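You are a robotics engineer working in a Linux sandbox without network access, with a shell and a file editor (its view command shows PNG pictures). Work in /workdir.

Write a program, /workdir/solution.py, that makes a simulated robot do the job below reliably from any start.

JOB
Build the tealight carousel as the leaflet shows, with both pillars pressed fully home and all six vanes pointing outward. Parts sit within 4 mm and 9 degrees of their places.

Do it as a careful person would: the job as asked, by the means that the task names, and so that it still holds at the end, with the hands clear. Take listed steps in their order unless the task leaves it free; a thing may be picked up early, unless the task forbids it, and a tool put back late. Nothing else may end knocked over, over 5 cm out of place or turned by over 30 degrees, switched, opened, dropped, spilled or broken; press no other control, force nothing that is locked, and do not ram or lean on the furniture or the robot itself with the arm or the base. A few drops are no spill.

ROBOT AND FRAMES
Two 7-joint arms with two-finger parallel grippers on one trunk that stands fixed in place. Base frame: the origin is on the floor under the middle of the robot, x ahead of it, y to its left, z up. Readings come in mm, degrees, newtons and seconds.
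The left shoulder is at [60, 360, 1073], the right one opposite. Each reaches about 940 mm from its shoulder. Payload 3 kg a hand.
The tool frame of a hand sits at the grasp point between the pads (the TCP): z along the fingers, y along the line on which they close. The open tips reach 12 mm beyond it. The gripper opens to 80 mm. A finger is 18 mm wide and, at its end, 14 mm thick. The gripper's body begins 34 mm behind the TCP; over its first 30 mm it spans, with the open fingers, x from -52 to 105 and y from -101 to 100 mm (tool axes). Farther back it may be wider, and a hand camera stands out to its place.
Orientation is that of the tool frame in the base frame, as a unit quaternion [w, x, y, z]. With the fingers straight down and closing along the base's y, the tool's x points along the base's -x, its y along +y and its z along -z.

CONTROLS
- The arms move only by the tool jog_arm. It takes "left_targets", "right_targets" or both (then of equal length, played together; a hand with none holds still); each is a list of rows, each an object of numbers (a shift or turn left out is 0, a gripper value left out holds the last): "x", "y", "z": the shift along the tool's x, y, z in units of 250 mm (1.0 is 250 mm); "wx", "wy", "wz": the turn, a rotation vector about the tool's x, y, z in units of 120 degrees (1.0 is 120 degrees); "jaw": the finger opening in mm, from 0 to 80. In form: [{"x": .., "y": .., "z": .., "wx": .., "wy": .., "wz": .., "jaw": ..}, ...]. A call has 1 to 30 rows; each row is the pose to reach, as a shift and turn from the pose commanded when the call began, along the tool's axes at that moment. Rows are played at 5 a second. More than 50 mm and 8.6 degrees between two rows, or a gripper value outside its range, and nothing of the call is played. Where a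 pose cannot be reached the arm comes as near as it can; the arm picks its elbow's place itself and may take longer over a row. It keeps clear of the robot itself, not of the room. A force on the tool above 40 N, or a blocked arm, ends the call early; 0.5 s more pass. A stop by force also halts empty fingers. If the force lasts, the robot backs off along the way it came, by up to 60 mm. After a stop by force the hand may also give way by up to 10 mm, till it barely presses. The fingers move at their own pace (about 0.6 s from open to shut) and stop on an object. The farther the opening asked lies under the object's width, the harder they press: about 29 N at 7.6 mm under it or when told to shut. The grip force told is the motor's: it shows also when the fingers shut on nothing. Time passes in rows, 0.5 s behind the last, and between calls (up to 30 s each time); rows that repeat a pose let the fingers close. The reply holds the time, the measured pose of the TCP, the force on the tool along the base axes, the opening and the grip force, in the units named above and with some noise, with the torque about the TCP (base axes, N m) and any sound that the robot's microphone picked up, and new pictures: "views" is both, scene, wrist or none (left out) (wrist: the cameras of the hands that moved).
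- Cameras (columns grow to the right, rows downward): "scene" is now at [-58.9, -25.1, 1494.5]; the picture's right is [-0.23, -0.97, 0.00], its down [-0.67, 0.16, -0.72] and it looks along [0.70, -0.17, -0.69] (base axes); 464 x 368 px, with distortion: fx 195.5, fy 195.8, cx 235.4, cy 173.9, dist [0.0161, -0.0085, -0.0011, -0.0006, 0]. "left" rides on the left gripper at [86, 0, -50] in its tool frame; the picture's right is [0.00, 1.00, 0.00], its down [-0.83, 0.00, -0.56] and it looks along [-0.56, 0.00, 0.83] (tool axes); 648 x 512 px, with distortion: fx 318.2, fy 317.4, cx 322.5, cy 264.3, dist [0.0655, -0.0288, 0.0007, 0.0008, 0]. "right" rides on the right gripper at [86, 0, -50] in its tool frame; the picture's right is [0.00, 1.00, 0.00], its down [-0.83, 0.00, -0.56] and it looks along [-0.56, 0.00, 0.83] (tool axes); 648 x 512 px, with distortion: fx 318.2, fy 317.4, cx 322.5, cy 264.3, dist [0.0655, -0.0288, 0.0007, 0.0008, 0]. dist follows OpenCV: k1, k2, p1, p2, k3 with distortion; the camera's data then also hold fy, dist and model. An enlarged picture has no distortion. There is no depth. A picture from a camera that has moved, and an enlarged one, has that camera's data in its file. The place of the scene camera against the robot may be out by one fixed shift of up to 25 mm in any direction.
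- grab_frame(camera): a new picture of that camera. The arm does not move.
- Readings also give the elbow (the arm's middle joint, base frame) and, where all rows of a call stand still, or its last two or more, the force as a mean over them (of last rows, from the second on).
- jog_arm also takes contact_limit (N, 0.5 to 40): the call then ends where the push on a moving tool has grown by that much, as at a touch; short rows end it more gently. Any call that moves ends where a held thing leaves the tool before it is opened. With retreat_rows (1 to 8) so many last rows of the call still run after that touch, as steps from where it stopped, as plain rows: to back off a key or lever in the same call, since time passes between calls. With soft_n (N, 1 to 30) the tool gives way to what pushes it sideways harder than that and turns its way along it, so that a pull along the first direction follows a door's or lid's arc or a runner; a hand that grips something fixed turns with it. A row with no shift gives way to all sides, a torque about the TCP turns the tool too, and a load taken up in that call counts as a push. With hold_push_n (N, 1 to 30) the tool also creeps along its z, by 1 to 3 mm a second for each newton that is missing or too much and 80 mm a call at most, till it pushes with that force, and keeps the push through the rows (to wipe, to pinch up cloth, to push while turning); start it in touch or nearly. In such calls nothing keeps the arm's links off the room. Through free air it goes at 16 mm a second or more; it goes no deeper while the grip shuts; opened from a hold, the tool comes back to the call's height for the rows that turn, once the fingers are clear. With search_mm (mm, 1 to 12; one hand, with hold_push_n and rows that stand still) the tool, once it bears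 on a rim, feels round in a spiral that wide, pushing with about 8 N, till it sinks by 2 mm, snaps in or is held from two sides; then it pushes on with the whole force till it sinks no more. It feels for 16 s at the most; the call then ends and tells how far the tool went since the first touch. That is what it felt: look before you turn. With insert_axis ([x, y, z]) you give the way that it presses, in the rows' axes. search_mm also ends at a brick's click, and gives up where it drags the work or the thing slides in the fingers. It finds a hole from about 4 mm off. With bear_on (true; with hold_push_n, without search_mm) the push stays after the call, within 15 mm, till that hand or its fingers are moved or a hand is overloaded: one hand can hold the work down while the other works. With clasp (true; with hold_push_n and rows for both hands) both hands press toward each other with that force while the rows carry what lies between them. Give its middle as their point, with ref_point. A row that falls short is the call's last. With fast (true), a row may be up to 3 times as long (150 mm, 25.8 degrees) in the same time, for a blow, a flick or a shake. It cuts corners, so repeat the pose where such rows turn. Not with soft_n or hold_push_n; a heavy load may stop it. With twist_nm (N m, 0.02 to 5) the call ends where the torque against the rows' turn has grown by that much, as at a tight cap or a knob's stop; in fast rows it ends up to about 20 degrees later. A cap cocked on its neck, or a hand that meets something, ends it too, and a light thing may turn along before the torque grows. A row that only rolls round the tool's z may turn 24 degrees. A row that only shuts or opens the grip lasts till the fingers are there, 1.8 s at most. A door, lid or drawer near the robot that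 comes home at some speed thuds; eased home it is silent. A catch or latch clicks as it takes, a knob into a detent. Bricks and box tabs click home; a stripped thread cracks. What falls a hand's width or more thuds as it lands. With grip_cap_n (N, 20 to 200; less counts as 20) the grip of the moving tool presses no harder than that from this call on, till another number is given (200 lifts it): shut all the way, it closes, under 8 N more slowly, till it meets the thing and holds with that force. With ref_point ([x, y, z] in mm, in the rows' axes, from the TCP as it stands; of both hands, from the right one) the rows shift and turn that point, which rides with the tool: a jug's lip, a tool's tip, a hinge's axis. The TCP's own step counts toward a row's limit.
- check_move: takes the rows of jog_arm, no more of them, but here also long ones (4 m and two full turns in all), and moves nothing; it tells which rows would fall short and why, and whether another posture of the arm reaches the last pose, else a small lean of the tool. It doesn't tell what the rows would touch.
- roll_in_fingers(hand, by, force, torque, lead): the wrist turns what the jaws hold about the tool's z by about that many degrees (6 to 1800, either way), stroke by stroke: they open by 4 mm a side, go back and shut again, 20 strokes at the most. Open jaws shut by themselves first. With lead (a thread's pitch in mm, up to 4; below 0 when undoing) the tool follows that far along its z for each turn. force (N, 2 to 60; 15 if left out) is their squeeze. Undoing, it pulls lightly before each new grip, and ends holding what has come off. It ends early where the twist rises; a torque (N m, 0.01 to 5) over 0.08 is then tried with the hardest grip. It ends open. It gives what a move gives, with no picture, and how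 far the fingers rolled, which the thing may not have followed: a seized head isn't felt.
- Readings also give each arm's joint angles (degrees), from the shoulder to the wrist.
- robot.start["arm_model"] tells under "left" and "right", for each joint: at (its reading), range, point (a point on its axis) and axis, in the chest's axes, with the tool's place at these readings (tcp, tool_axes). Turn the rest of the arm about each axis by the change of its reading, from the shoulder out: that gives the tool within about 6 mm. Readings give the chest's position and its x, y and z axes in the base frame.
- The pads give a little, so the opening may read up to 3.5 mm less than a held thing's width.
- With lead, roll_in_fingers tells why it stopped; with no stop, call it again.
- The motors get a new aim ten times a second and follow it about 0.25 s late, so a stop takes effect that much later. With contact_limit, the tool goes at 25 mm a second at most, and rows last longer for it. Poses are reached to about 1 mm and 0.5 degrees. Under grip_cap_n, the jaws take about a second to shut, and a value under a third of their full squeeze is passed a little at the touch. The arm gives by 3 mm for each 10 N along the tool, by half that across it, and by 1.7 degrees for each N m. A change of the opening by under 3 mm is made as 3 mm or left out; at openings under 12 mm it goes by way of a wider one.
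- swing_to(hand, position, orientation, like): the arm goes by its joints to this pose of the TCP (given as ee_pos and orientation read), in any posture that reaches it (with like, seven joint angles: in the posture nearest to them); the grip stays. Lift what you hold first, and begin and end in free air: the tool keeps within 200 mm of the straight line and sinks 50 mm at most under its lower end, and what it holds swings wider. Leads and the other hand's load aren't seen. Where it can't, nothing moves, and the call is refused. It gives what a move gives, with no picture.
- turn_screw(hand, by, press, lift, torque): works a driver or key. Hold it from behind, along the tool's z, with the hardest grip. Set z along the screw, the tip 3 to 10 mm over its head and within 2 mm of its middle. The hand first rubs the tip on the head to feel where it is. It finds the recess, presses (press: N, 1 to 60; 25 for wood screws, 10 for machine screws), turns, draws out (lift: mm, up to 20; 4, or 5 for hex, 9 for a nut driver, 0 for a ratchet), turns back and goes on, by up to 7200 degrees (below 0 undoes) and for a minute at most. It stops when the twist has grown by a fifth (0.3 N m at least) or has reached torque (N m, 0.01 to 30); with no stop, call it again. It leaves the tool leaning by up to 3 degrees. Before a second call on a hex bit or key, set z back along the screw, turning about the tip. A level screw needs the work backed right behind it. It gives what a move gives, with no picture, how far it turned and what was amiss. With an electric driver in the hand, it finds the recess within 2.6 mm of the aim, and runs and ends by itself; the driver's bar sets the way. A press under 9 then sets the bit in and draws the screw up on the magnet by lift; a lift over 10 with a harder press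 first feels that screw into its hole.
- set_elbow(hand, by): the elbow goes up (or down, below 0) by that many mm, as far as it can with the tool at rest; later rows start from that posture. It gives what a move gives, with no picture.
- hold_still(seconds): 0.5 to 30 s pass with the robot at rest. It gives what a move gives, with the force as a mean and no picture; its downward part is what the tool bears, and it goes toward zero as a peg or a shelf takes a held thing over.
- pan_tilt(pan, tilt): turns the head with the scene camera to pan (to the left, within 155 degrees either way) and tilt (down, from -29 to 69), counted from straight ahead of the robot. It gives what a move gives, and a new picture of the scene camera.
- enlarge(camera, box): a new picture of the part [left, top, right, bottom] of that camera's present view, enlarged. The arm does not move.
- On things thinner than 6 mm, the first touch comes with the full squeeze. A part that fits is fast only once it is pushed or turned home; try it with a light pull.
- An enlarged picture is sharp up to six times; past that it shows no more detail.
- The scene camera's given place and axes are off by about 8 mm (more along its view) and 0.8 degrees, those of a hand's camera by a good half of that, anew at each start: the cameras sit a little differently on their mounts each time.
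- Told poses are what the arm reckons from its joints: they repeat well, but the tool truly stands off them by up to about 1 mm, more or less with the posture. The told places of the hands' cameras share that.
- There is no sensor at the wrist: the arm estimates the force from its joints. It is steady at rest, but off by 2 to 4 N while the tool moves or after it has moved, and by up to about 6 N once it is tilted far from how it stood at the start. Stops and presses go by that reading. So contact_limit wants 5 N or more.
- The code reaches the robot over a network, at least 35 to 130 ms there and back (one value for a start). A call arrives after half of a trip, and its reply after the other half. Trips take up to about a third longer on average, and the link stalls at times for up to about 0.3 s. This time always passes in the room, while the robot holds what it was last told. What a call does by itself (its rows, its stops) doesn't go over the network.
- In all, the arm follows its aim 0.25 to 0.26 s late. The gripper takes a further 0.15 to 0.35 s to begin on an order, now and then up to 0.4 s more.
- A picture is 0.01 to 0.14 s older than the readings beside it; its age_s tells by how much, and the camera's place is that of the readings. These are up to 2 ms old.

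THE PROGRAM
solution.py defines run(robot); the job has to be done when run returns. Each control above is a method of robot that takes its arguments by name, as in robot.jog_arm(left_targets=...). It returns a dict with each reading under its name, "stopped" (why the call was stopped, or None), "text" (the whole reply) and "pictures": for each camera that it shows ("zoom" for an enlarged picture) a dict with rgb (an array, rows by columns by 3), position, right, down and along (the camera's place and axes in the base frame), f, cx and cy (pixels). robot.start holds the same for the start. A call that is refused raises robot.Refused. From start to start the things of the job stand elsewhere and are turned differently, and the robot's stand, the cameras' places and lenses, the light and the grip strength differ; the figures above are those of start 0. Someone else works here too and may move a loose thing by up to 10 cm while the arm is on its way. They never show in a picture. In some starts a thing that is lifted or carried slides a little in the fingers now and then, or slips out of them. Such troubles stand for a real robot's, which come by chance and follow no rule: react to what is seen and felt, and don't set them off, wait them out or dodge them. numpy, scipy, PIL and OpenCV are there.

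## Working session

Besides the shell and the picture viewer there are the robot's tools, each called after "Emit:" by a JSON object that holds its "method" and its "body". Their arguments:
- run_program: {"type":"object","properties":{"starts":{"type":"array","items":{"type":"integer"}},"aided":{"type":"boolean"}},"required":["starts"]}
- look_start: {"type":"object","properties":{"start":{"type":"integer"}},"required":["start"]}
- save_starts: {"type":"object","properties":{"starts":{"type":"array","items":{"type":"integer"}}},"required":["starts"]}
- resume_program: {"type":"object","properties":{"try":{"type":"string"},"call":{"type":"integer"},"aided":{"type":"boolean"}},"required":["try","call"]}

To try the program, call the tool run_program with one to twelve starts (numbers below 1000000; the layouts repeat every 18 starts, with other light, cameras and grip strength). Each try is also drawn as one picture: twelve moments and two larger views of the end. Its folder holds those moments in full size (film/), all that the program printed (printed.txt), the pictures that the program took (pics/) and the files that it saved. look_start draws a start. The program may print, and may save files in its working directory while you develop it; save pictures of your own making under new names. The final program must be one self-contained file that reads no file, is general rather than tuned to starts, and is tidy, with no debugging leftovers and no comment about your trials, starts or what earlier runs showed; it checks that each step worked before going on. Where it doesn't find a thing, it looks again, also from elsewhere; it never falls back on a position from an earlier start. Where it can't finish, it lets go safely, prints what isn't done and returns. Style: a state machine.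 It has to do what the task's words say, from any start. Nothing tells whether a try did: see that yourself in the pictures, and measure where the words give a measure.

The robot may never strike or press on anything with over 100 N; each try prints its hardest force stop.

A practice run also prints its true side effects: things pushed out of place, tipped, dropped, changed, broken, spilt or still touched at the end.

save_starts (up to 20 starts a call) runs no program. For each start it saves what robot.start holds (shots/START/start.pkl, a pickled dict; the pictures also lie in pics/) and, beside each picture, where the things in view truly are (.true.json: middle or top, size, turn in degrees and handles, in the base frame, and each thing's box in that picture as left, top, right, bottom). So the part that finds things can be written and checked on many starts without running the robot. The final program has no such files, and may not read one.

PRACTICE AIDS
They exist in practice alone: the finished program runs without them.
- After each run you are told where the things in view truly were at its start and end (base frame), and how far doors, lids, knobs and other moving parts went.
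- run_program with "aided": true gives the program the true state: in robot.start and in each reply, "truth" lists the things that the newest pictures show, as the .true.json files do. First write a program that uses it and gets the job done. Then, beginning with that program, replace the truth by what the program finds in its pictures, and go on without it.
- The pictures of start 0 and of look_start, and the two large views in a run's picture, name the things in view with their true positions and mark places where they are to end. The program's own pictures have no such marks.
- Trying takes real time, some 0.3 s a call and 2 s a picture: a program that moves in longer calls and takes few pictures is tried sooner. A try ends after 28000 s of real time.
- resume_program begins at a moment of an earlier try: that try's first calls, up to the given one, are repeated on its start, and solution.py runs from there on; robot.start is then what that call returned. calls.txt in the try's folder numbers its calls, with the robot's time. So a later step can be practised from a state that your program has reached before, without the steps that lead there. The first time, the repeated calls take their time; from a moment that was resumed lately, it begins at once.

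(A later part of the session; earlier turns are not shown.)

```bash
cd /workdir && cat src/g_planner.py
```

```text
# ---------------------------------------------------------------------------------------------------------------------
# Planning: grasps, and the way of a part from where it lies to its seat
# ---------------------------------------------------------------------------------------------------------------------

PLAY, BACK_OFF, LIFT, DRAG_LIFT = 12.0, 55.0, 40.0, 15.0
STOP_COST, SWAP_COST, AWKWARD, BLOCKED = 2.5, 3.5, 10.0, 100.0


class Grasps:
    """The ways to hold a shape: tool poses in its frame, each of which stands for its copies turned by the spins.

    The rests are the poses in which the shape can be put down without rolling off or toppling.
    """

    def __init__(self, shape, spins, *fans):
        poses, widths, costs = (np.concatenate(column) for column in zip(*fans))
        hands = hand_solids(poses, widths + 2)
        beyond_pads = [1, 2, *range(4, len(hands.halves))]
        hands = Solids(hands.poses[:, beyond_pads], hands.halves[beyond_pads], hands.roundings[beyond_pads])
        fits = clearances(hands, shape.solids).min(1) > 2
        self.shape, self.spins, self.rests = shape, spins, [] if shape is TURNTABLE else shape.usual
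        self.poses, self.widths, self.costs = poses[fits], widths[fits], costs[fits]

    def every(self, spins):
        return (spins @ self.poses[:, None]).reshape(-1, 4, 4)

    def beside(self, grip, width, spins):
        """The cost of each grasp in each spin for a second hand, while the first holds the shape by the grip."""
        tools = self.every(spins)
        costs = np.full(len(tools), np.inf)
        apart = angle(tools[:, :3, 2], grip[:3, 2])
        keep = apart > 65
        hands = hand_solids(tools[keep], np.repeat(self.widths, len(spins))[keep] + PLAY)
        gaps = clearances(hands, hand_solids(grip, width + PLAY), 20.0)
        costs[keep] = crowding(gaps - 4, 0) + np.square((apart[keep] - 115) / 60)
        return costs.reshape(len(self.poses), -1)

    def swaps(self):
        spins = self.spins[::max(1, len(self.spins) // 8)]
        return np.array([self.beside(grip, width, spins).min(1) for grip, width in zip(self.poses, self.widths)])

    def tables(self):
        """For each rest and grasp, the cost of holding the shape while it lies so on an empty table."""
        table = Solids(shift([(0, 0, -50.0)]), np.array([[999, 999, 50.0]]), np.zeros(1))
        costs = np.zeros((len(self.rests), len(self.poses)))
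        for row, rest in zip(costs, self.rests):
            tools = rest @ self.every(self.spins)
            gaps = clearances(hand_solids(tools, np.repeat(self.widths, len(self.spins)) + PLAY), table)
            holding = np.where(slant(tools) < 50, crowding(gaps, 1.5) + slant(tools) / 90, np.inf)
            row[:] = holding.reshape(len(row), -1).min(1)
        return costs


def fan(point, closing, ahead, width, pitches, cost=0.0, depth=3.5):
    """Grasps with the pads' point at this depth on the given point, pitched about the line on which they close."""
    upright = frame(np.cross(closing, ahead), closing, ahead, point)
    poses = ((upright @ about(Y, np.array(pitches, float)) @ shift(-depth * Z))[:, None] @ EITHER_END).reshape(-1, 4, 4)
    return poses, np.full(len(poses), float(width)), np.full(len(poses), cost)


def round_fan(height, width, pitches, cost=0.0, depth=3.5):
    return fan(height * Z, Y, -Z, width, pitches, cost, depth)


def stem_fan(x, up, pitches, cost):
    return fan((x, 0, 6.4 + up), Y, -up * Z, 6.5, pitches, cost, 6.5)


ALL_ROUND, EITHER_END = about(Z, np.arange(0, 360, 15.0)), about(Z, np.array([0, 180.0]))
GRASPS = {grasps.shape: grasps for grasps in (
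    Grasps(TEALIGHT, ALL_ROUND,
           round_fan(12, 38, (0, 10, 20, 30), 0.2, 8), round_fan(13.5, 38, (20, 30, 40), 0.5, 8),
           round_fan(8.5, 38, range(0, 46, 15), 0, 6), round_fan(6, 38, range(75, 181, 15), 0.3, 7)),
    Grasps(TURNTABLE, ALL_ROUND,
           round_fan(192, 5.6, range(0, 91, 15)), round_fan(150, 5.6, range(45, 121, 25), 0.3),
           round_fan(100, 14, range(45, 121, 25), 0.3)),
    Grasps(TREE, ALL_ROUND,
           round_fan(34, 21, range(0, 91, 10), 0, 7), round_fan(18.5, 26.8, range(30, 121, 15), 0.1, 6)),
    Grasps(PILLAR, ALL_ROUND,
           round_fan(124, 19, range(0, 91, 15)), round_fan(95, 16, range(45, 121, 25), 0.4),
           round_fan(45, 16, range(60, 121, 30), 0.6)),
    Grasps(BEAM, np.concatenate([EITHER_END, EITHER_END @ shift(BEAM_TOP * Z) @ about(X, 180.0)]),
           fan((37, 0, 7.5), Y, -Z, 21.6, range(-20, 21, 10), 0, 7.5),
           *(fan((x, 0, 7.5), Y, -Z, 21.6, (-10, 0, 10), cost, 7.5) for x, cost in ((30, 0.1), (45, 0.2))),
           *(fan((x, 2, 5), Z, -Y, 10, (-20, 0, 20), 0.3, 6) for x in (37, -37))),
    Grasps(FINIAL, ALL_ROUND,
           round_fan(9.5, 18, range(0, 46, 10), 0, 6), round_fan(8.5, 18, range(55, 136, 20), 0.2, 7.5)),
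    Grasps(HUB, ALL_ROUND,
           round_fan(26, 16, range(0, 41, 10), 0, 5), round_fan(9, 58, range(0, 181, 20), 0.5, 6)),
    Grasps(VANE, HERE[None],
           stem_fan(4, 1, range(-45, 46, 15), 0.15), stem_fan(9, 1, range(-45, 46, 15), 0.05),
           stem_fan(13.5, 1, range(-30, 31, 15), 0), stem_fan(13, -1, range(-30, 31, 15), 0.2),
           *(fan((18, 0.5 * side, 6.4), Z, -side * Y, 12.8, range(-45, 46, 15), 0.1, 7.5) for side in (1, -1)),
           *(fan(carry(BLADE, (x, 0, 0))[0], BLADE[:3, 2], -X, 1.8, pitches, 0.5)
             for x, pitches in ((72, range(-90, 91, 15)), (56, (-90, -75, -60, 60, 75, 90))))))}

# Points within the flat parts, over which a fingertip can bear on them.
DRAG_SPOTS = {TEALIGHT: circle(9, 7, corners=8), HUB: circle(16, 8, corners=8),
              BEAM: [(x, 0, 5) for x in (-30, -15, 15, 30)], VANE: [(x, 0, 6.25) for x in (42, 50, 60, 70)]}


def crowding(gaps, least):
    """A cost for small gaps; a gap under the least one blocks the way."""
    lack = np.maximum(least - gaps, 0).sum(-1)
    return np.maximum(np.exp(-np.maximum(gaps, least) / 2.5) - 0.04, 0).sum(-1) + 2 * lack + BLOCKED * (lack > 0)


class Pick(namedtuple("Pick", "cost hand part approach grip width opening posture")):
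    """The tool's poses in the part's frame as the fingers come round it and once they are shut."""

    @property
    def skew(self):
        """The roll, the pitch and the twist by which the part turns into line."""
        return np.abs(rotvec(inverse(self.grip) @ self.approach))


Move = namedtuple("Move", "cost pose posture")
Swap = namedtuple("Swap", "cost grip width giver taker")
Drag = namedtuple("Drag", "cost touch pull")


def no_pick(part):
    return Pick(np.inf, None, part, *[None] * 5)


def backed(tools, by=BACK_OFF):
    return tools @ shift(np.multiply.outer(by, -Z))


def about_pads(rotvecs):
    return shift(7 * Z) @ turn(rotvecs) @ shift(-7 * Z)


def raised(poses, by=LIFT):
    return shift(np.multiply.outer(by, Z)) @ poses


def slant(tools):
    return angle(tools[..., :3, 2], -Z)


def span(widths, rolls, twists):
    """The opening that goes round a thing of this width which lies askew between the pads."""
    rolls, twists = np.radians(np.abs(rolls)), np.radians(np.abs(twists))
    return np.minimum((widths + PLAY + 18 * np.sin(twists) + 22 * np.sin(rolls)) / np.cos(twists), 80) - PLAY


def fingertips_on(points, turns):
    """Tool poses, turned like this, in which the shut fingers touch the points with their lowest spot."""
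    tips = carry(turns, [(side * x, y, z) for x, z in PAD_EDGE for side in (-1, 1) for y in (-9, 9)])
    weights = np.exp(tips[..., 2:].min(1, keepdims=True) - tips[..., 2:])
    return shift(points - (weights * tips).sum(1) / weights.sum(1)) @ turns


class Planner:
    def __init__(self, cell):
        self.cell, self.failures, self.last_costs = cell, [], {}

    def worth_a_try(self, hand, tools):
        palm = carry(tools, list(itertools.product((-20, 20), (-101, 101), (-34, -200))))
        return hand.arm.may_reach(tools) & (palm[..., 2].min(1) > self.cell.top - 20)

    def reach(self, hand, tools, widths, but=(), lift=LIFT):
        """The cost of working at each tool pose, with its ways in and out, and the arm's postures there."""
        postures, usable = np.zeros((len(tools), 7)), self.worth_a_try(hand, tools)
        if usable.any():
            postures[usable], usable[usable.copy()] = hand.arm.solve(tools[usable])
        costs = np.where(usable, 0.6 * hand.arm.strain(postures), np.inf)
        bodies = self.cell.at_rest(*but)
        others = joined([body.solids for body in bodies])
        least = np.repeat([-2.5 if self.cell.may_be_brushed(body) else 1.0 for body in bodies],
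                          [len(body.shape.lumps) for body in bodies])
        gaps = np.full((len(tools), len(least)), 99.0)
        ways = [(tools, PLAY, 0), (backed(tools, 18), PLAY, 0), (backed(tools, BACK_OFF), PLAY, 3),
                (raised(tools, lift / 2), PLAY, 0), (raised(tools, lift), PLAY, 1), (tools, 0, -1.5)]
        for i, (way, play, margin) in enumerate(ways):
            k = np.flatnonzero(np.isfinite(costs))
            if len(k):
                movers = hand_solids(way[k], widths[k] + play)
                if i % 2 == 0:
                    moved, reached = hand.arm.solve(way[k], postures[k], 6 if i else 0)
                    costs[k[~reached]] = np.inf
                    movers = joined([movers, hand.arm.solids(moved)])
                gaps[k] = np.minimum(gaps[k], clearances(movers, others, 12.0) - margin)
                costs[(gaps < least - 15).any(1)] = np.inf
        return costs + crowding(gaps, least), postures

    def follow(self, hand, postures, way, opening, part):
        """The cost of going on from each posture through its tool poses of the way, in touch with the part."""
        others, costs = joined([body.solids for body in self.cell.at_rest(part)]), 0
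        for tools in way:
            postures, reached = hand.arm.solve(tools, postures)
            gaps = clearances(hand.solids(postures, opening), others)
            costs += np.where(reached & (gaps.min(1) > 0.5), hand.arm.strain(postures) + crowding(gaps, 0), np.inf)
        return costs / len(way)

    def seat_costs(self, hand, goals, grips, widths, lift):
        """For each grip and goal pose of the part, the cost of setting it there and the arm's posture."""
        tools = (goals @ grips[:, None]).reshape(-1, 4, 4)
        costs, postures = self.reach(hand, tools, np.repeat(widths, len(goals)), lift=lift)
        costs += np.where(widths < 3, 6, 0).repeat(len(goals)) + slant(tools) / 90
        return costs.reshape(len(grips), -1), postures.reshape(len(grips), -1, 7)

    def outlook(self, shape, goal, lift):
        """The cost of the way on to the goal: for each hand and grasp, and for each rest on the table."""
        grasps, cell = GRASPS[shape], self.cell
        direct = {hand: self.seat_costs(hand, goal @ grasps.spins, grasps.poses, grasps.widths, lift)[0].min(1)
                  for hand in cell.hands}
        held, tables = dict(direct), grasps.tables
        for _ in range(4):
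            lying = (tables + grasps.costs + np.minimum(*held.values())).min(1, initial=np.inf)
            for hand in cell.hands:
                held[hand] = np.min([direct[hand], STOP_COST + (tables + lying[:, None]).min(0, initial=np.inf),
                                     SWAP_COST + (grasps.swaps + grasps.costs + held[cell.other(hand)]).min(1)], 0)
        return held, lying

    def pick(self, hand, part, onward):
        """The best way for the hand to pick the part up, given the cost of the onward way with each grasp.

        In a tight spot the grasp is varied by a spin about the part's axis, a pitch and a lesser depth, and the hand
        may come with a roll and a twist against it, for the part turns into line as the fingers shut.
        """
        grasps = GRASPS[part.shape]
        plain, racked = grasps.every(grasps.spins), self.cell.stands_in_hole(part)
        is_round = grasps.spins is ALL_ROUND
        most_roll = 14 if racked else 40 if part.shape is TREE else 22
        limits = np.array([8 * is_round, 7, 3, most_roll, 0 if racked or is_round else 62])
        scales = 99, 30, 2.2, 8 if racked else 14, 20

        def rated(index, variations, count, chance=1.0):
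            spin, pitch, less, roll, twist = variations.T
            kind = index // len(grasps.spins)
            widths = grasps.widths[kind]
            # A roll lifts one of the pads, which must still get hold of a wide, low part.
            deeper = widths / 2 * np.abs(np.sin(np.radians(roll))) * (part.shape in (TEALIGHT, BEAM, HUB))
            grips = backed(about(Z, spin) @ plain[index] @ about_pads(np.outer(pitch, Y)), np.abs(less) - deeper)
            approaches = grips @ about_pads(np.outer(roll, X) + np.outer(twist, Z))
            tools = part.pose @ approaches
            costs = (grasps.costs + onward)[kind] + np.square(variations / scales).sum(1) + slant(tools) / 90
            for failed in self.failures:
                costs += 3 * np.exp(-np.square(step_between(failed, tools) / 25).sum(1))
            k = np.flatnonzero((costs < BLOCKED) & self.worth_a_try(hand, tools))
            k = k[np.argsort(costs[k] + RANDOM.exponential(chance, len(k)))[:count]]
            openings = span(widths, roll, twist)
            for by in (0, 12) if variations.any() else ():
                hands = hand_solids(backed(approaches[k], by), openings[k] + PLAY)
                k = k[clearances(hands, part.shape.solids).min(1) > 1]
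            reaching, postures = self.reach(hand, tools[k], openings[k], [part])
            return [(Pick(costs[i] + cost, hand, part, approaches[i], grips[i], widths[i], openings[i], posture),
                     index[i], variations[i]) for i, cost, posture in zip(k, reaching, postures) if cost < np.inf]

        picks = rated(np.arange(len(plain)), np.zeros((len(plain), 5)), 500)
        for margin, chance in ((1.5, 1.0), (AWKWARD, 30.0)):
            if min((pick.cost for pick, _, _ in picks), default=np.inf) < onward.min() + margin:
                break
            variations = RANDOM.uniform(-1, 1, (9000, 5)) * limits
            picks += rated(RANDOM.integers(len(plain), size=len(variations)), variations, 1200, chance)
            for size in (0.5, 0.35, 0.25, 0.15) if picks else ():
                picks = sorted(picks, key=lambda entry: entry[0].cost)[:30]
                index, variations = (np.repeat([entry[i] for entry in picks], 10, 0) for i in (1, 2))
                picks += rated(index, np.clip(variations + RANDOM.normal(size=variations.shape) * size * limits,
                                              -limits, limits), 300)
        return min((pick for pick, _, _ in picks), key=lambda pick: pick.cost, default=no_pick(part))

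    def best_pick(self, part, held):
        best = no_pick(part)
        for hand in sorted(held, key=lambda hand: held[hand].min()):
            if held[hand].min() + 1 < best.cost:
                best = min(best, self.pick(hand, part, held[hand]), key=lambda pick: pick.cost)
        return best

    def clearing(self, part):
        """The best way to pick the part up just to put it down elsewhere."""
        tables = GRASPS[part.shape].tables
        onward = tables.min(0, initial=3.0 if len(tables) else BLOCKED)
        return self.best_pick(part, dict.fromkeys(self.cell.hands, onward))

    def in_the_way(self, part, held):
        """The loose parts without which this one could be picked up."""
        cell, now = self.cell, self.cell.parts
        movable = [body for body in now if body is not part and not body.seat and GRASPS[body.shape].rests]
        cell.parts = [body for body in now if body not in movable]
        pick, cell.parts = self.best_pick(part, held), now
        if pick.cost >= BLOCKED:
            return []
        hands = hand_solids(backed(part.pose @ pick.approach, np.array([0, 18, BACK_OFF])), pick.opening + PLAY)
        return [body for body in movable if clearances(hands, body.solids).min() < 2]

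    def next_pick(self, parts, goals, held):
        """The pick of that part which it would be worst to leave till the others have gone to their goals."""
        cell, later = self.cell, {}
        for part in parts if len(parts) > 1 else ():
            key = (part, *origin(part.pose).round(-1))
            if key not in self.last_costs:
                now, cell.parts = cell.parts, [body for body in cell.parts if body is part or body not in parts]
                cell.parts += [Body(part.shape, goal) for goal in goals]
                self.last_costs[key] = min(self.best_pick(part, held).cost, BLOCKED)
                cell.parts = now
            later[part] = self.last_costs[key]
        picks = []
        for part in sorted(parts, key=lambda part: -later.get(part, 0)):
            picks.append((self.best_pick(part, held), later.get(part, 0)))
            if picks[-1][0].cost < min(picks[-1][1] + 1, BLOCKED):
                break
        return min(picks, key=lambda entry: (entry[0].cost >= BLOCKED, entry[0].cost - entry[1]))[0]

    def seating(self, hand, goals, penalties, lift):
        """The best of the goal poses for the hand's load."""
        costs, postures = self.seat_costs(hand, goals, hand.grip[None], np.array([hand.opening]), lift)
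        best = (costs[0] + penalties).argmin()
        return Move(costs[0, best] + penalties[best], goals[best], postures[0, best])

    def stop(self, hand, lying, count=1500):
        """The best place to put the hand's load down on the table, within both arms' reach."""
        cell, rests = self.cell, GRASPS[hand.load.shape].rests
        if not rests:
            return Move(np.inf, None, None)
        which = RANDOM.integers(len(rests), size=count)
        spots = RANDOM.uniform((-205, -320, 0), (0, 110, 0), (count, 3)) + origin(cell.fixtures[0].pose)
        poses = shift(spots) @ about(Z, RANDOM.uniform(0, 360, count)) @ np.array(rests)[which]
        gaps, costs = self.room(hand.load, poses)
        costs = np.where(gaps > 8, STOP_COST + lying[which] + costs, np.inf)
        k = np.argsort(costs)[:400]
        tools = raised(poses[k], 3.0) @ hand.grip
        reaching, postures = self.reach(hand, tools, np.full(len(k), hand.opening))
        costs = costs[k] + reaching + slant(tools) / 90
        return Move(costs.min(), poses[k[costs.argmin()]], postures[costs.argmin()])

    def room(self, part, poses):
        """For each pose of the part on the table, its gap to other things and a cost for being hard to get at there."""
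        cell = self.cell
        others = joined([body.solids for body in cell.at_rest(part) if body.shape is not BENCH])
        gaps = clearances(part.shape.solids.at(poses), others, 90.0)
        tall = origin(others.poses)[:, 2] > cell.top + 45
        too_far = np.maximum(length(origin(poses) - cell.right.arm.points[0]) - 760, 0)
        return gaps.min(1), np.exp(-gaps / np.where(tall, 40, 15)).sum(1) + too_far / 25

    def touches(self, hand, part, count=6000):
        """Tool poses with the fingertips on the top of a flat part, their costs and the arm's postures."""
        spots = carry(part.pose, DRAG_SPOTS[part.shape])
        for spot in spots:
            drops = [enter for _, _, enter, leave in lumps_on_rays(spot + 50 * Z, spot[None], [part]) if enter < leave]
            spot[2] += 50 * (1 - np.min(drops))
        spins = about(Z, RANDOM.uniform(0, 360, (2, 4 * count)))
        turns = spins[0] @ about(Y, RANDOM.uniform(0, 55, 4 * count)) @ spins[1] @ DOWNWARD
        found = [np.zeros((0, 4, 4)), np.zeros(0), np.zeros((0, 7))]
        for size in (8, 5, 3, 0):
            tools = fingertips_on(spots[RANDOM.integers(len(spots), size=len(turns))], turns)
            tools = tools[self.worth_a_try(hand, tools)][:count]
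            if not len(tools):
                break
            costs, postures = self.reach(hand, raised(tools, 5.0), np.full(len(tools), -PLAY))
            found = [np.concatenate(pair) for pair in zip(found, (tools, costs + slant(tools) / 30, postures))]
            turns = np.repeat(found[0][np.argsort(found[1])[:30]], 10, 0)
            turns = turn(rotvec(turn(RANDOM.normal(size=(len(turns), 3)) * size) @ turns))
        return found

    def drag(self, part, held):
        """The best way to pull a flat part, with the fingertips on its top, to where it is easier to pick up."""
        cell, start, best = self.cell, part.pose, Drag(np.inf, None, None)
        if part.shape not in DRAG_SPOTS or cell.stands_in_hole(part):
            return best
        # A vane's blade lies aslant, and is apt to skid from under the fingertips.
        toll = STOP_COST + AWKWARD * (part.shape is VANE)
        pulls = about(Z, RANDOM.uniform(0, 360, 900))[:, :3, 0] * (25 + 195 * RANDOM.uniform(0, 1, (900, 1)) ** 2)
        gaps, costs = zip(*(self.room(part, shift(share * pulls) @ start) for share in np.linspace(0, 1, 9)))
        on_table = part.centre[0] + pulls[:, 0] > cell.fixtures[0].pose[0, 3] - 205
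        free = on_table & (np.min(gaps, 0) > min(gaps[0][0], 6) - 1)
        free = free if free.any() else on_table & (np.min(gaps, 0) > min(gaps[0][0], 1) - 1)
        pulls = pulls[free][np.argsort(costs[-1][free] + RANDOM.exponential(8.0, free.sum()))][:40]
        for hand in cell.hands:
            tools, reaching, postures = self.touches(hand, part)
            k = np.argsort(reaching)[:min(100, (reaching < BLOCKED).sum())]
            for pull in pulls if len(k) else ():
                way = [shift(share * pull) @ tools[k] for share in np.linspace(0, 1, 9)]
                way += [raised(way[-1], DRAG_LIFT), backed(raised(way[-1], DRAG_LIFT), BACK_OFF - DRAG_LIFT)]
                costs = toll + reaching[k] + self.follow(hand, postures[k], way, 0, part) + length(pull) / 150
                if costs.min() < best.cost:
                    i, part.pose = k[costs.argmin()], shift(pull) @ start
                    cost, part.pose = costs.min() + self.best_pick(part, held).cost, start
                    touch = inverse(start) @ tools[i]
                    best = min(best, Drag(cost, Pick(cost, hand, part, touch, touch, 0, 0, postures[i]), pull),
                               key=lambda drag: drag.cost)
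        return best

    def swap(self, giver, held, count=2500):
        """The best way to pass the giver's load to the other hand."""
        cell, grasps = self.cell, GRASPS[giver.load.shape]
        taker = cell.other(giver)
        costs = (grasps.beside(giver.grip, giver.opening, grasps.spins) + (grasps.costs + held[taker])[:, None]).ravel()
        grips, widths = grasps.every(grasps.spins), np.repeat(grasps.widths, len(grasps.spins))
        tools = Rotation.random(4 * count, RANDOM).as_matrix()
        tools = tools[(tools[:, 2, 2] < 0.3) & (tools[:, 1, 2] * giver.side < 0)][:count]
        spots = RANDOM.uniform((-185, -110, 130), (-70, 90, 290), (len(tools), 3)) + origin(cell.fixtures[0].pose)
        tools, turns = shift(spots), tools
        tools[:, :3, :3] = turns
        postures, reached = giver.arm.solve(tools)
        strains = giver.arm.strain(postures) + (spots[:, 2] - cell.top) / 300
        k = np.flatnonzero(reached & (strains < 2.2))
        others = joined([body.solids for body in cell.at_rest()])
        k = k[clearances(giver.solids(postures[k]), others, 25.0).min(1) >= 25]
        tools, postures, strains = tools[k], postures[k], strains[k]
        best = Swap(np.inf, *[None] * 4)
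        for i in np.argsort(costs)[:12]:
            if SWAP_COST + costs[i] < best.cost:
                goals = tools @ inverse(giver.grip) @ grips[i]
                taking, reached = taker.arm.solve(goals)
                reached &= goals[:, 1, 2] * taker.side < 0
                totals = np.where(reached, 0.6 * (strains + taker.arm.strain(taking)), np.inf)
                k = np.argsort(totals)[:40]
                waiting, reached = taker.arm.solve(backed(goals[k]), taking[k])
                leaving, left = giver.arm.solve(backed(tools[k]), postures[k])
                movers = joined([taker.solids(at, widths[i] + PLAY) for at in (taking[k], waiting)]
                                + [giver.solids(leaving, giver.opening + PLAY)])
                gaps = np.min([clearances(movers, others, 25.0).min(1),
                               clearances(taker.arm.solids(taking[k]), giver.solids(postures[k]), 25.0).min(1),
                               clearances(giver.arm.solids(postures[k]), taker.solids(taking[k]), 25.0).min(1)], 0)
                totals = np.where(reached & left & (gaps >= 25), SWAP_COST + costs[i] + totals[k], np.inf)
                j = totals.argmin()
                best = min(best, Swap(totals[j], grips[i], widths[i], postures[k[j]], waiting[j]), key=lambda s: s.cost)
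        return best

    def spin(self, part, height, width, degrees):
        """The best way to take the part by its axis, from above at this height, and to turn it by the degrees."""
        pitches, picks = np.repeat([0, -12, 12, -24, 24.0], len(ALL_ROUND)), []
        grips = np.tile(ALL_ROUND, (5, 1, 1)) @ shift(height * Z) @ DOWNWARD @ about_pads(np.outer(pitches, Y))
        way = [part.pose @ about(Z, so_far) @ grips for so_far in np.linspace(0, degrees, 9)]
        for hand in self.cell.hands:
            costs, postures = self.reach(hand, way[0], np.full(len(grips), width), [part])
            costs += self.follow(hand, postures, way + [backed(way[-1])], width + PLAY, part) + np.square(pitches / 20)
            best = costs.argmin()
            picks.append(Pick(costs[best], hand, part, grips[best], grips[best], width, width, postures[best]))
        return min(picks, key=lambda pick: pick.cost)

    def poke(self, part, point):
        """The best way to set one tip of the shut fingers on this point of the part, from above."""
        pitches = RANDOM.choice([0, -8, 8, -16, 16, -24, 24], 400)
        turns = about(Z, RANDOM.uniform(0, 360, 400)) @ DOWNWARD @ about(Y, pitches)
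        grips, picks = fingertips_on(point, turns) @ shift(-4.5 * Y), []
        for hand in self.cell.hands:
            costs, postures = self.reach(hand, part.pose @ grips, np.full(len(grips), -PLAY), [part])
            costs += np.square(pitches / 12)
            best = costs.argmin()
            picks.append(Pick(costs[best], hand, part, grips[best], grips[best], 0, 0, postures[best]))
        return min(picks, key=lambda pick: pick.cost)

    def vantage(self, hand, points, subject, keep_clear, distance=190.0, count=4000):
        """Postures from which the hand's camera sees the points from low down, crosswise to the other hand's camera.

        The subject doesn't count as hiding them. The other arm must be free to take the postures to keep clear.
        """
        cell, other, centre = self.cell, self.cell.other(hand), points.mean(0)
        distances = distance * RANDOM.uniform(1, 2.3, count)
        sights = about(Z, RANDOM.uniform(-150, 150, count)) @ about(Y, RANDOM.uniform(12, 80, count))
        rolls = RANDOM.uniform(-40, 40, count) + RANDOM.choice([0, 0, 180], count)
        cameras = (shift(centre) @ sights @ frame(Y, Z, X) @ shift(np.outer(-distances, Z)) @ about(Z, rolls)
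                   @ about(X, RANDOM.uniform(-18, 0, count)))
        tools = cameras @ inverse(hand.mount)
        tools = tools[hand.arm.may_reach(tools) & ((tools[:, 1, 3] - centre[1]) * hand.side > 50)]
        postures, reached = hand.arm.solve(tools)
        postures = np.concatenate([hand.posture[None], postures[reached]])
        hands = [other.solids(posture) for posture in (other.posture, *keep_clear)]
        others = joined([body.solids for body in cell.at_rest()] + hands)
        usable = clearances(hand.solids(postures), others, 30.0).min(1) >= 30
        usable[0] = clearances(hand.solids(postures[:1]), joined(hands), 30.0).min() >= 25
        postures, stays = postures[usable], np.flatnonzero(usable) == 0
        cameras = hand.arm.forward(postures) @ hand.mount
        eyes = origin(cameras)
        costs = length(eyes - centre) / 250 + 0.3 * hand.arm.strain(postures) - 0.3 * stays
        for shunned in (unit((origin(other.camera) - centre) * (1, 1, 0)), Z):
            costs += 1.5 * np.square(unit(eyes - centre) @ shunned)
        screens = cell.at_rest(subject) + other.bodies()
        for point in points:
            local = carry(inverse(cameras), point)[:, 0]
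            away = local[:, :2] / np.maximum(local[:, 2:], 1)
            outside = (np.abs(away[:, 0]) > 0.85) | (away[:, 1] < -0.7) | (away[:, 1] > 0.35)
            hidden = np.zeros(len(eyes), bool)
            for _, _, enter, leave in lumps_on_rays(point, eyes, screens):
                hidden |= (enter < 1) & (leave > np.maximum(enter, 0.03))
            costs += np.where(outside, 6, 4 * hidden) / len(points)
        return postures[np.argsort(costs)[:3]]
```

```bash
cd /workdir && sed -n '748,760p' runs/032_start37/calls.txt | cut -c1-400; cat dev/t62.py; ls runs/032_start37/film runs/032_start37/pics | head -40; cat src/h_stock.py
```

```text
748 1228.4 s enlarge
749 1231.6 s jog_arm
750 1232.5 s jog_arm
751 1234.8 s jog_arm
752 1236.8 s jog_arm
753 1237.8 s swing_to
754 1239.2 s jog_arm
755 1240.2 s hold_still
756 1240.3 s enlarge
757 1242.6 s jog_arm
758 1244.4 s jog_arm
759 1246.5 s jog_arm
760 1248.7 s jog_arm
exec(open('/workdir/dev/refit.py').read())
import time
for f in sys.argv[1:]:
    b=load_cp(f); c=b.cell
    for h,q in zip(c.hands,[(610,440),(610,-440)]):
        h.posture=c.clear_posture(h,shift((540,q[1],1060))@DOWNWARD); h.reckon(h.arm.forward(h.posture),HERE)
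    seat=b.next_seat(); b.seat=seat
    held,lying=b.planner.outlook(seat.shape, seat.pose(), seat.depth + HOVER)
    print(f,seat.shape.name,'base',f1(origin(b.seats[0].part.pose)),'min',[round(v.min(),1) for v in held.values()])
    for p in c.parts:
        if p.shape is seat.shape and not p.seat:
            t=time.time(); k=b.planner.best_pick(p,held); d=b.planner.drag(p,held) if k.cost>10 else None
            print('   ',f1(origin(p.pose)),'x',f1(p.pose[:3,0]*10),'z',f1(p.pose[:3,2]*10),'pick %.1f'%k.cost,k.hand and k.hand.name,k.cost<1e9 and (f1(origin(p.pose@k.approach)),k.width,f1(k.skew)),d and 'drag %.1f'%d.cost,d and d.pull is not None and f1(d.pull),'%.0fs'%(time.time()-t))
runs/032_start37/film:
00_0s.png
01_75s.png
02_114s.png
03_182s.png
04_320s.png
05_441s.png
06_680s.png
07_891s.png
08_1099s.png
09_1354s.png
10_1599s.png
11_1935s.png

runs/032_start37/pics:
000_left.json
000_left.png
000_right.json
000_right.png
000_scene.json
000_scene.png
003_zoom.json
003_zoom.png
007_zoom.json
007_zoom.png
010_zoom.json
010_zoom.png
014_zoom.json
014_zoom.png
021_zoom.json
021_zoom.png
024_zoom.json
024_zoom.png
028_zoom.json
028_zoom.png
032_zoom.json
032_zoom.png
038_zoom.json
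038_zoom.png
047_zoom.json
# ---------------------------------------------------------------------------------------------------------------------
# The leaflet: which part goes where, in its order
# ---------------------------------------------------------------------------------------------------------------------

HOVER, NEAR = 25.0, 4.0
RING_DEPTH, PIN_DEPTH, TRUNK_DEPTH, SPINDLE_DEPTH = 4.5, 20.7, 6.0, 15.7
PIN_HEIGHT = PILLAR.corners[:, 2].max() - PILLAR_HEIGHT
KIT = {BASE: 1, PILLAR: 2, TURNTABLE: 1, HUB: 1, TEALIGHT: 4, FINIAL: 2, VANE: 6, BEAM: 1, TREE: 2}


class Seat:
    """The place of a part on the part in the parent seat. The depth is how far the two slide into each other."""

    def __init__(self, shape, parent=None, place=HERE, depth=0.0):
        self.shape, self.parent, self.place, self.depth = shape, parent, place, depth
        self.guides, self.gates, self.children = [parent], [depth], []
        self.part, self.pressed = None, False
        if parent:
            parent.children.append(self)

    @property
    def done(self):
        return self.part is not None and (self.pressed or self.shape is not PILLAR)

    def fill(self, part):
        if self.part:
            self.part.seat = None
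        self.part, self.pressed = part, self.pressed and part is self.part
        if part:
            part.seat = self

    def pose(self, height=0.0):
        """The pose of its part at that height over home."""
        return self.parent.part.pose @ self.place @ shift(height * Z)

    def sights(self):
        """The points that have to be in view while the part goes in."""
        rim = circle(22, 6, corners=8) if self.shape is TEALIGHT else circle(8, 4, corners=4)
        heights = (2, HOVER, HOVER + 5, HOVER + 10) if self.shape is FINIAL else (2, HOVER)
        return carry(self.pose(self.depth), [*np.outer(heights, Z), *rim])

    def misfit(self, pose):
        """How far aside, how high and how askew a part at this pose is."""
        spins = GRASPS[self.shape].spins
        steps = step_between(self.pose() @ spins, pose)
        step = steps[length(steps[:, 3:]).argmin()]
        return length(step[:2]), step[2], length(step[3:5] if spins is ALL_ROUND else step[3:])

    def holds(self, part):
        """Whether the part sits in it. One that has been seen to do so from close by gets the benefit of the doubt."""
        aside, height, askew = np.divide(self.misfit(part.pose), 1.8 if part is self.part else 1)
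        return aside < 2.5 and askew < 7 and -4 < height < (self.depth if self.shape is PILLAR else 2.5)

    @property
    def drop(self):
        """How high over home its part may be let go."""
        return {PILLAR: self.depth / 2, TEALIGHT: self.depth - 1.5}.get(self.shape, min(self.gates[-1] / 3, 4.5))


class BeamSeat(Seat):
    """The beam first passes the spindle's tip, wherever that leans, and then the pins of the pillars."""

    def __init__(self, base, turntable, pillars):
        place = shift((BASE_TOP + PILLAR_HEIGHT) * Z)
        super().__init__(BEAM, base, place, SPINDLE_TOP - PIN_DEPTH - PILLAR_HEIGHT)
        self.guides, self.gates = [turntable, *pillars], [self.depth, PIN_HEIGHT]

    def pose(self, height=0.0):
        turntable, *pillars = (seat.part for seat in self.guides)
        pins = np.array([carry(pillar.pose, (PILLAR_HEIGHT + PIN_HEIGHT) * Z)[0] for pillar in pillars])
        along = unit((pins[1] - pins[0]) * (1, 1, 0))
        pose = frame(along, np.cross(Z, along), Z, pins.mean(0) + (height - PIN_HEIGHT) * Z)
        if height > self.depth - 15:
            pose[:2, 3] = carry(turntable.pose, SPINDLE_TOP * Z)[0, :2]
        return pose

    def sights(self):
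        pins = carry(self.pose(), [(x, 0, z) for x in (-PILLAR_X, 0, PILLAR_X) for z in (4, PIN_HEIGHT + 2)])
        return np.vstack([pins, super().sights()])


class HubSeat(Seat):
    """The hub rides on the spindle's tip, but how it is turned counts against the base."""

    def pose(self, height=0.0):
        pose = super().pose(height)
        return pose @ about(Z, heading(inverse(pose) @ self.parent.parent.part.pose))


def leaflet():
    base = Seat(BASE)
    tealights = [Seat(TEALIGHT, base, shift((*xy, BASE_TOP + RING_HEIGHT - RING_DEPTH)), RING_DEPTH) for xy in RINGS]
    turntable = Seat(TURNTABLE, base, shift((BASE_TOP - PIN_DEPTH) * Z) @ about(Z, 90.0), PIN_DEPTH)
    trees = [Seat(TREE, turntable, shift((x, 0, DISC_TOP - TRUNK_DEPTH)), TRUNK_DEPTH) for x in (-TREE_X, TREE_X)]
    pillars = [Seat(PILLAR, base, shift((x, 0, BASE_TOP)), -PILLAR.corners[:, 2].min()) for x in (-PILLAR_X, PILLAR_X)]
    beam = BeamSeat(base, turntable, pillars)
    finials = [Seat(FINIAL, pillar, shift((PILLAR_HEIGHT + BEAM_TOP) * Z), PIN_HEIGHT - BEAM_TOP) for pillar in pillars]
    hub = HubSeat(HUB, turntable, shift((SPINDLE_TOP - SPINDLE_DEPTH) * Z), SPINDLE_DEPTH)
    vanes = [Seat(VANE, hub, place, -VANE.corners[:, 2].min()) for place in VANE_SEATS]
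    return [base, *tealights, turntable, *trees, *pillars, beam, *finials, hub, *vanes]


# ---------------------------------------------------------------------------------------------------------------------
# Taking stock: where everything is
# ---------------------------------------------------------------------------------------------------------------------

USUAL_TOP = 740.0
IN_REACH = np.array([(530, -660), (980, 200.0)])
SURE, WELL_SEEN, SEEN = 0.8, 0.68, 0.53

# How far a thing may be from where it is thought to be.
RESTING, LET_GO = (3, 3, 0.8, 2, 2, 6), (1.5, 1.5, 1.5, 4, 4, 4)
IN_FINGERS, ASKEW_IN_FINGERS = (1.5, 0.4, 1.5, 0.7, 6, 0.7), (2, 1, 2, 5, 6, 3)
BUILT_IN = {BASE: (1.5, 1.5, 0.4, 0.1, 0.1, 1), TURNTABLE: (1, 1, 0.5, 1, 1, 5), PILLAR: (1, 1, 0.5, 0.4, 0.4, 0.01),
            HUB: (1.5, 1.5, 0.8, 2, 2, 5)}

# Hand, place of the tool, its turn and its lean: first counted from the robot, then from the racks.
FIRST_LOOKS = [("left", (640, 180, 1050), 0, 0), ("right", (630, -160, 1050), 0, 0),
               ("right", (630, -380, 1050), 0, 0), ("left", (640, 0, 1050), 0, 0)]
CLOSER_LOOKS = [("left", (5, 155, 310), 180, 15), ("left", (-35, 125, 310), -90, 0), ("right", (-15, -435, 300), 0, 0),
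                ("right", (-35, -355, 310), -88, 0), ("right", (-25, -205, 310), 88, 0)]


class Stock:
    """Keeps the cell's knowledge of the bench in step with the pictures."""

    def __init__(self, cell, seats):
        self.cell, self.seats, self.surveys = cell, seats, 0

    def survey(self):
        """Looks over the whole bench, from other places each time, and accounts for all parts."""
        cell = self.cell
        views = self.overlook(FIRST_LOOKS, np.zeros(3))
        calibrated = bool(cell.fixtures)
        if not calibrated:
            for hand in cell.hands:
                self.learn_camera(hand, [view for view in views if view.hand == hand.name])
            self.find_bench(views)
        views += self.overlook(CLOSER_LOOKS, origin(cell.fixtures[0].pose))
        self.surveys += 1
        if calibrated:
            self.reconcile(views)
        self.confirm(views)
        self.assign(views)
        for shape in KIT:
            while self.is_missing(shape) and any(self.find(shape, views) for _ in range(3)):
                if not calibrated and shape in (BASE, PILLAR, HUB):
                    self.calibrate(views)
        if not calibrated:
            self.calibrate(views)
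        self.assign(views)

    def overlook(self, looks, anchor):
        cell, views = self.cell, []
        for name, place, yaw, lean in looks:
            hand = getattr(cell, name)
            jitter = RANDOM.uniform(-1, 1, 6) * (30, 30, 0, 0, 0, 25) * min(self.surveys, 1)
            tool = nudged(shift(anchor + place) @ about(Y, -lean) @ about(Z, yaw) @ DOWNWARD, jitter)
            posture = cell.clear_posture(hand, tool)
            if posture is not None and cell.try_travel(hand, posture):
                view = cell.look(hand)
                view.blockers += [Body(holder.load.shape, holder.load.pose) for holder in cell.hands if holder.load]
                view.pads = Body(OPEN_PADS, hand.tool)
                views.append(view)
        return views

    @staticmethod
    def learn_camera(hand, views):
        """Finds the camera's colour cast from the mat, and roughly its true place from the hand's own pads."""
        spots = np.column_stack([RANDOM.uniform((570, -500), (900, 50), (3000, 2)), np.full(3000, USUAL_TOP)])
        pixels = [view.project(spots)[0] for view in views]
        colours = [sample(view.rgb, at[None])[0, view.shows(at)] for view, at in zip(views, pixels)]
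        tones = chroma(np.concatenate(colours))
        hand.cast = np.median(tones[tones.sum(1) < np.percentile(tones.sum(1), 20) + 0.12], axis=0)
        for view in views:
            view.cast = hand.cast
        offsets = np.array(list(itertools.product((-6, 0, 6), repeat=3)))
        hand.mount_error = hand.mount_error @ camera_error([view.pads for view in views], views, [], offsets)

    def register(self, hand, *parts):
        """Finds the hand's sag by a look at the parts, or else at what has been built."""
        parts = parts or [seat.part for seat in self.seats if seat.part and seat.shape not in (TREE, VANE)]
        view = self.cell.look(hand, np.vstack([around(part.centre, part.shape.radius + 8) for part in parts]))
        offsets = np.array(list(itertools.product((-6, 0, 6), (-6, 0, 6), (0,))))
        error = camera_error(parts, [view], self.cell.scene(), offsets)
        hand.reckon(hand.told, hand.camera @ error @ inverse(hand.camera) @ hand.sag)

    def find_bench(self, views):
        found = search(RACKS, views, [], IN_REACH, shift(USUAL_TOP * Z))
        if found.score < SURE - 0.2:
            self.surveys += 1
            raise Mishap("the racks are not in sight")
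        self.cell.fixtures = [Body(shape, found.pose) for shape in (RACKS, BENCH, SURROUNDINGS)]
        self.calibrate(views)

    def calibrate(self, views):
        """Fits the cameras' places on the hands together with all that has been found."""
        cell, racks = self.cell, self.cell.fixtures[0]
        evidence = [Evidence(view, RACKS, cell.parts) for view in views]
        finds = [on_edges(RACKS, racks.pose @ shift(x * X), views, evidence, cell.parts, (3, 3, 2, 0.1, 0.1, 1))
                 for x in (-8, 0, 8)]
        racks.pose = max(finds, key=lambda find: find.score).pose
        loose = {body: (5, 5, 4, 0.1, 0.1, 3) if body.shape in (RACKS, BASE) else (4, 4, 3, 2, 2, 5)
                 for body in [racks] + cell.parts} | {view.pads: FIXED for view in views}
        errors = fit(loose, views, cell.scene(), (6.0, 3.0, 2.0, 1.2), mounts=True)[1]
        for hand in cell.hands:
            hand.mount_error = hand.mount_error @ errors[hand.name]
        for view in views:
            view.pose = view.pose @ errors[view.hand]
        undersides = [carry(body.pose, body.shape.corners)[:, 2].min() for body in [racks] + cell.parts]
        cell.top = np.percentile(undersides, 35)
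        for body in cell.fixtures:
            body.pose = shift((*origin(racks.pose)[:2], cell.top))

    def reconcile(self, views):
        """Shifts the views till they agree on where the things are, for the arms sag differently in each posture."""
        bodies = [Body(body.shape, body.pose) for body in self.cell.at_rest()]
        loose = {body: (3, 3, 2, 1, 1, 3) for body in bodies if body.shape.pieces}
        fit(loose, views, bodies, (4.0, 2.0, 1.0), {view.hand: 1.5 for view in views})
        for view in views:
            view.pose = view.fitted

    def find(self, shape, views):
        """Adds the likeliest further part of this shape, if the views leave little doubt of it."""
        cell = self.cell
        area = origin(cell.fixtures[0].pose)[:2] + np.array([(-260, -620), (185, 200)])
        found = search(shape, views, cell.at_rest(), area, cell.fixtures[0].pose)
        if found.score > SURE:
            cell.parts.append(Body(shape, found.pose))
        return found.score > SURE

    def confirm(self, views):
        """Fits the parts where they were last seen, and forgets those that are no longer there."""
        cell = self.cell
        built = [seat.part for seat in self.seats if seat.part]
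        for part in built + [part for part in cell.parts if part not in built and part.grip is None]:
            if part.shape is BASE and not self.is_there(part, views):
                part.move_to(search(BASE, views, cell.at_rest(*built), IN_REACH, cell.fixtures[0].pose).pose)
            if part.seat and part.shape in (BASE, TURNTABLE, HUB):
                self.align(part, views)
            if not self.is_there(part, views):
                cell.parts.remove(part)

    def is_there(self, part, views):
        """Whether the views show the part's outline. If so, it is fitted to that."""
        before = part.pose
        seen = fit({part: BUILT_IN.get(part.shape, RESTING) if part.seat else RESTING}, views, self.cell.at_rest(),
                   (4.0, 2.0, 1.0))[0][part] > SEEN
        if not seen:
            part.move_to(before)
        return seen

    def align(self, part, views):
        """Finds how a round part is turned: by what is built on it, or else by its holes."""
        riders = [rider for rider in part.riders if rider.shape in (TEALIGHT, TREE, VANE)]
        if riders:
            evidence = [Evidence(view, riders[0].shape, self.cell.at_rest(*riders)) for view in views]
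            yaws = np.arange(-180, 180.0)
            poses = part.pose @ about(Z, yaws)
            scores = np.mean([rating(rider.shape, poses @ inverse(part.pose) @ rider.pose, evidence, 4.0)
                              for rider in riders], 0)
            part.move_to(poses[(scores - 0.03 * (yaws != 0) - np.abs(yaws) / 1800).argmax()])
        else:
            part.move_to(spun(part.shape, part.pose, views))

    def assign(self, views):
        """Tells from the parts' poses which seats are filled, and looks in the open ones for parts that are missing."""
        cell = self.cell
        for seat in self.seats:
            parts = [part for part in cell.at_rest() if part.shape is seat.shape]
            if seat.parent:
                ready = all(guide.part for guide in seat.guides)
                parts = [part for part in parts if ready and seat.holds(part)]
                if ready and not parts and self.is_missing(seat.shape):
                    part = Body(seat.shape, seat.pose())
                    parts = [part] if self.is_there(part, views) and seat.holds(part) else []
                    cell.parts += parts
            seat.fill(parts[0] if parts else None)

    def is_missing(self, shape):
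        return sum(part.shape is shape for part in self.cell.parts) < KIT[shape]

    def measure(self, loose, hands, points, reach=3.0):
        """Fits the loose parts to close-ups of the points, as the first of the hands reckons. Returns their support."""
        cell = self.cell
        views = [cell.look(hand, points) for hand in hands]
        drift = {hand.name: 1.2 for hand in hands[1:]} | {hands[0].name: 0.05}
        if len(hands) > 1:
            self.mend_sag(hands, loose, views, drift)
        for part in loose:
            catch_up(part, loose[part], views, cell.scene(), drift)
        support = fit(loose, views, cell.scene(), np.geomspace(reach, 0.6, 3), drift)[0]
        for hand in cell.hands:
            if hand.load in loose:
                hand.take(hand.load)
        return support

    def mend_sag(self, hands, loose, views, drift):
        """Shifts the first hand, step by step, for as long as that makes the cameras agree better."""
        cell, hand, sag = self.cell, hands[0], hands[0].sag
        poses, axes = {part: part.pose for part in cell.parts}, hand.camera[:3, :3]

        def try_out(steps):
            for part, pose in poses.items():
                part.pose = pose
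            hand.reckon(hand.told, shift(2.5 * axes @ steps) @ sag)
            for view, seer in zip(views, hands):
                view.pose, view.blockers = seer.camera, cell.blockers(seer)

        @functools.cache
        def agreement(steps):
            try_out(steps)
            support = list(fit(loose, views, cell.scene(), drift=drift)[0].values())
            return np.mean(support) - 0.015 * length(np.array(steps)) - 0.1 * (min(support) < SEEN and any(steps))

        best = (0, 0, 0)
        for _ in range(3 * int(agreement(best) < 0.88)):
            best = max(map(tuple, best + np.vstack([np.zeros(3), np.eye(3), -np.eye(3)])), key=agreement)
        try_out(best)

    def keep_in_place(self, bearer, pose, loose):
        """Puts what the bearer seems to have moved down to the sag of the hands, so the reckoning doesn't creep."""
        back = pose @ inverse(bearer.pose) if bearer.shape is BASE else shift(origin(pose) - origin(bearer.pose))
        for part in loose:
            part.move_to(back @ part.pose, loose)
        for hand in self.cell.hands:
            hand.reckon(hand.told, back @ hand.sag)
```

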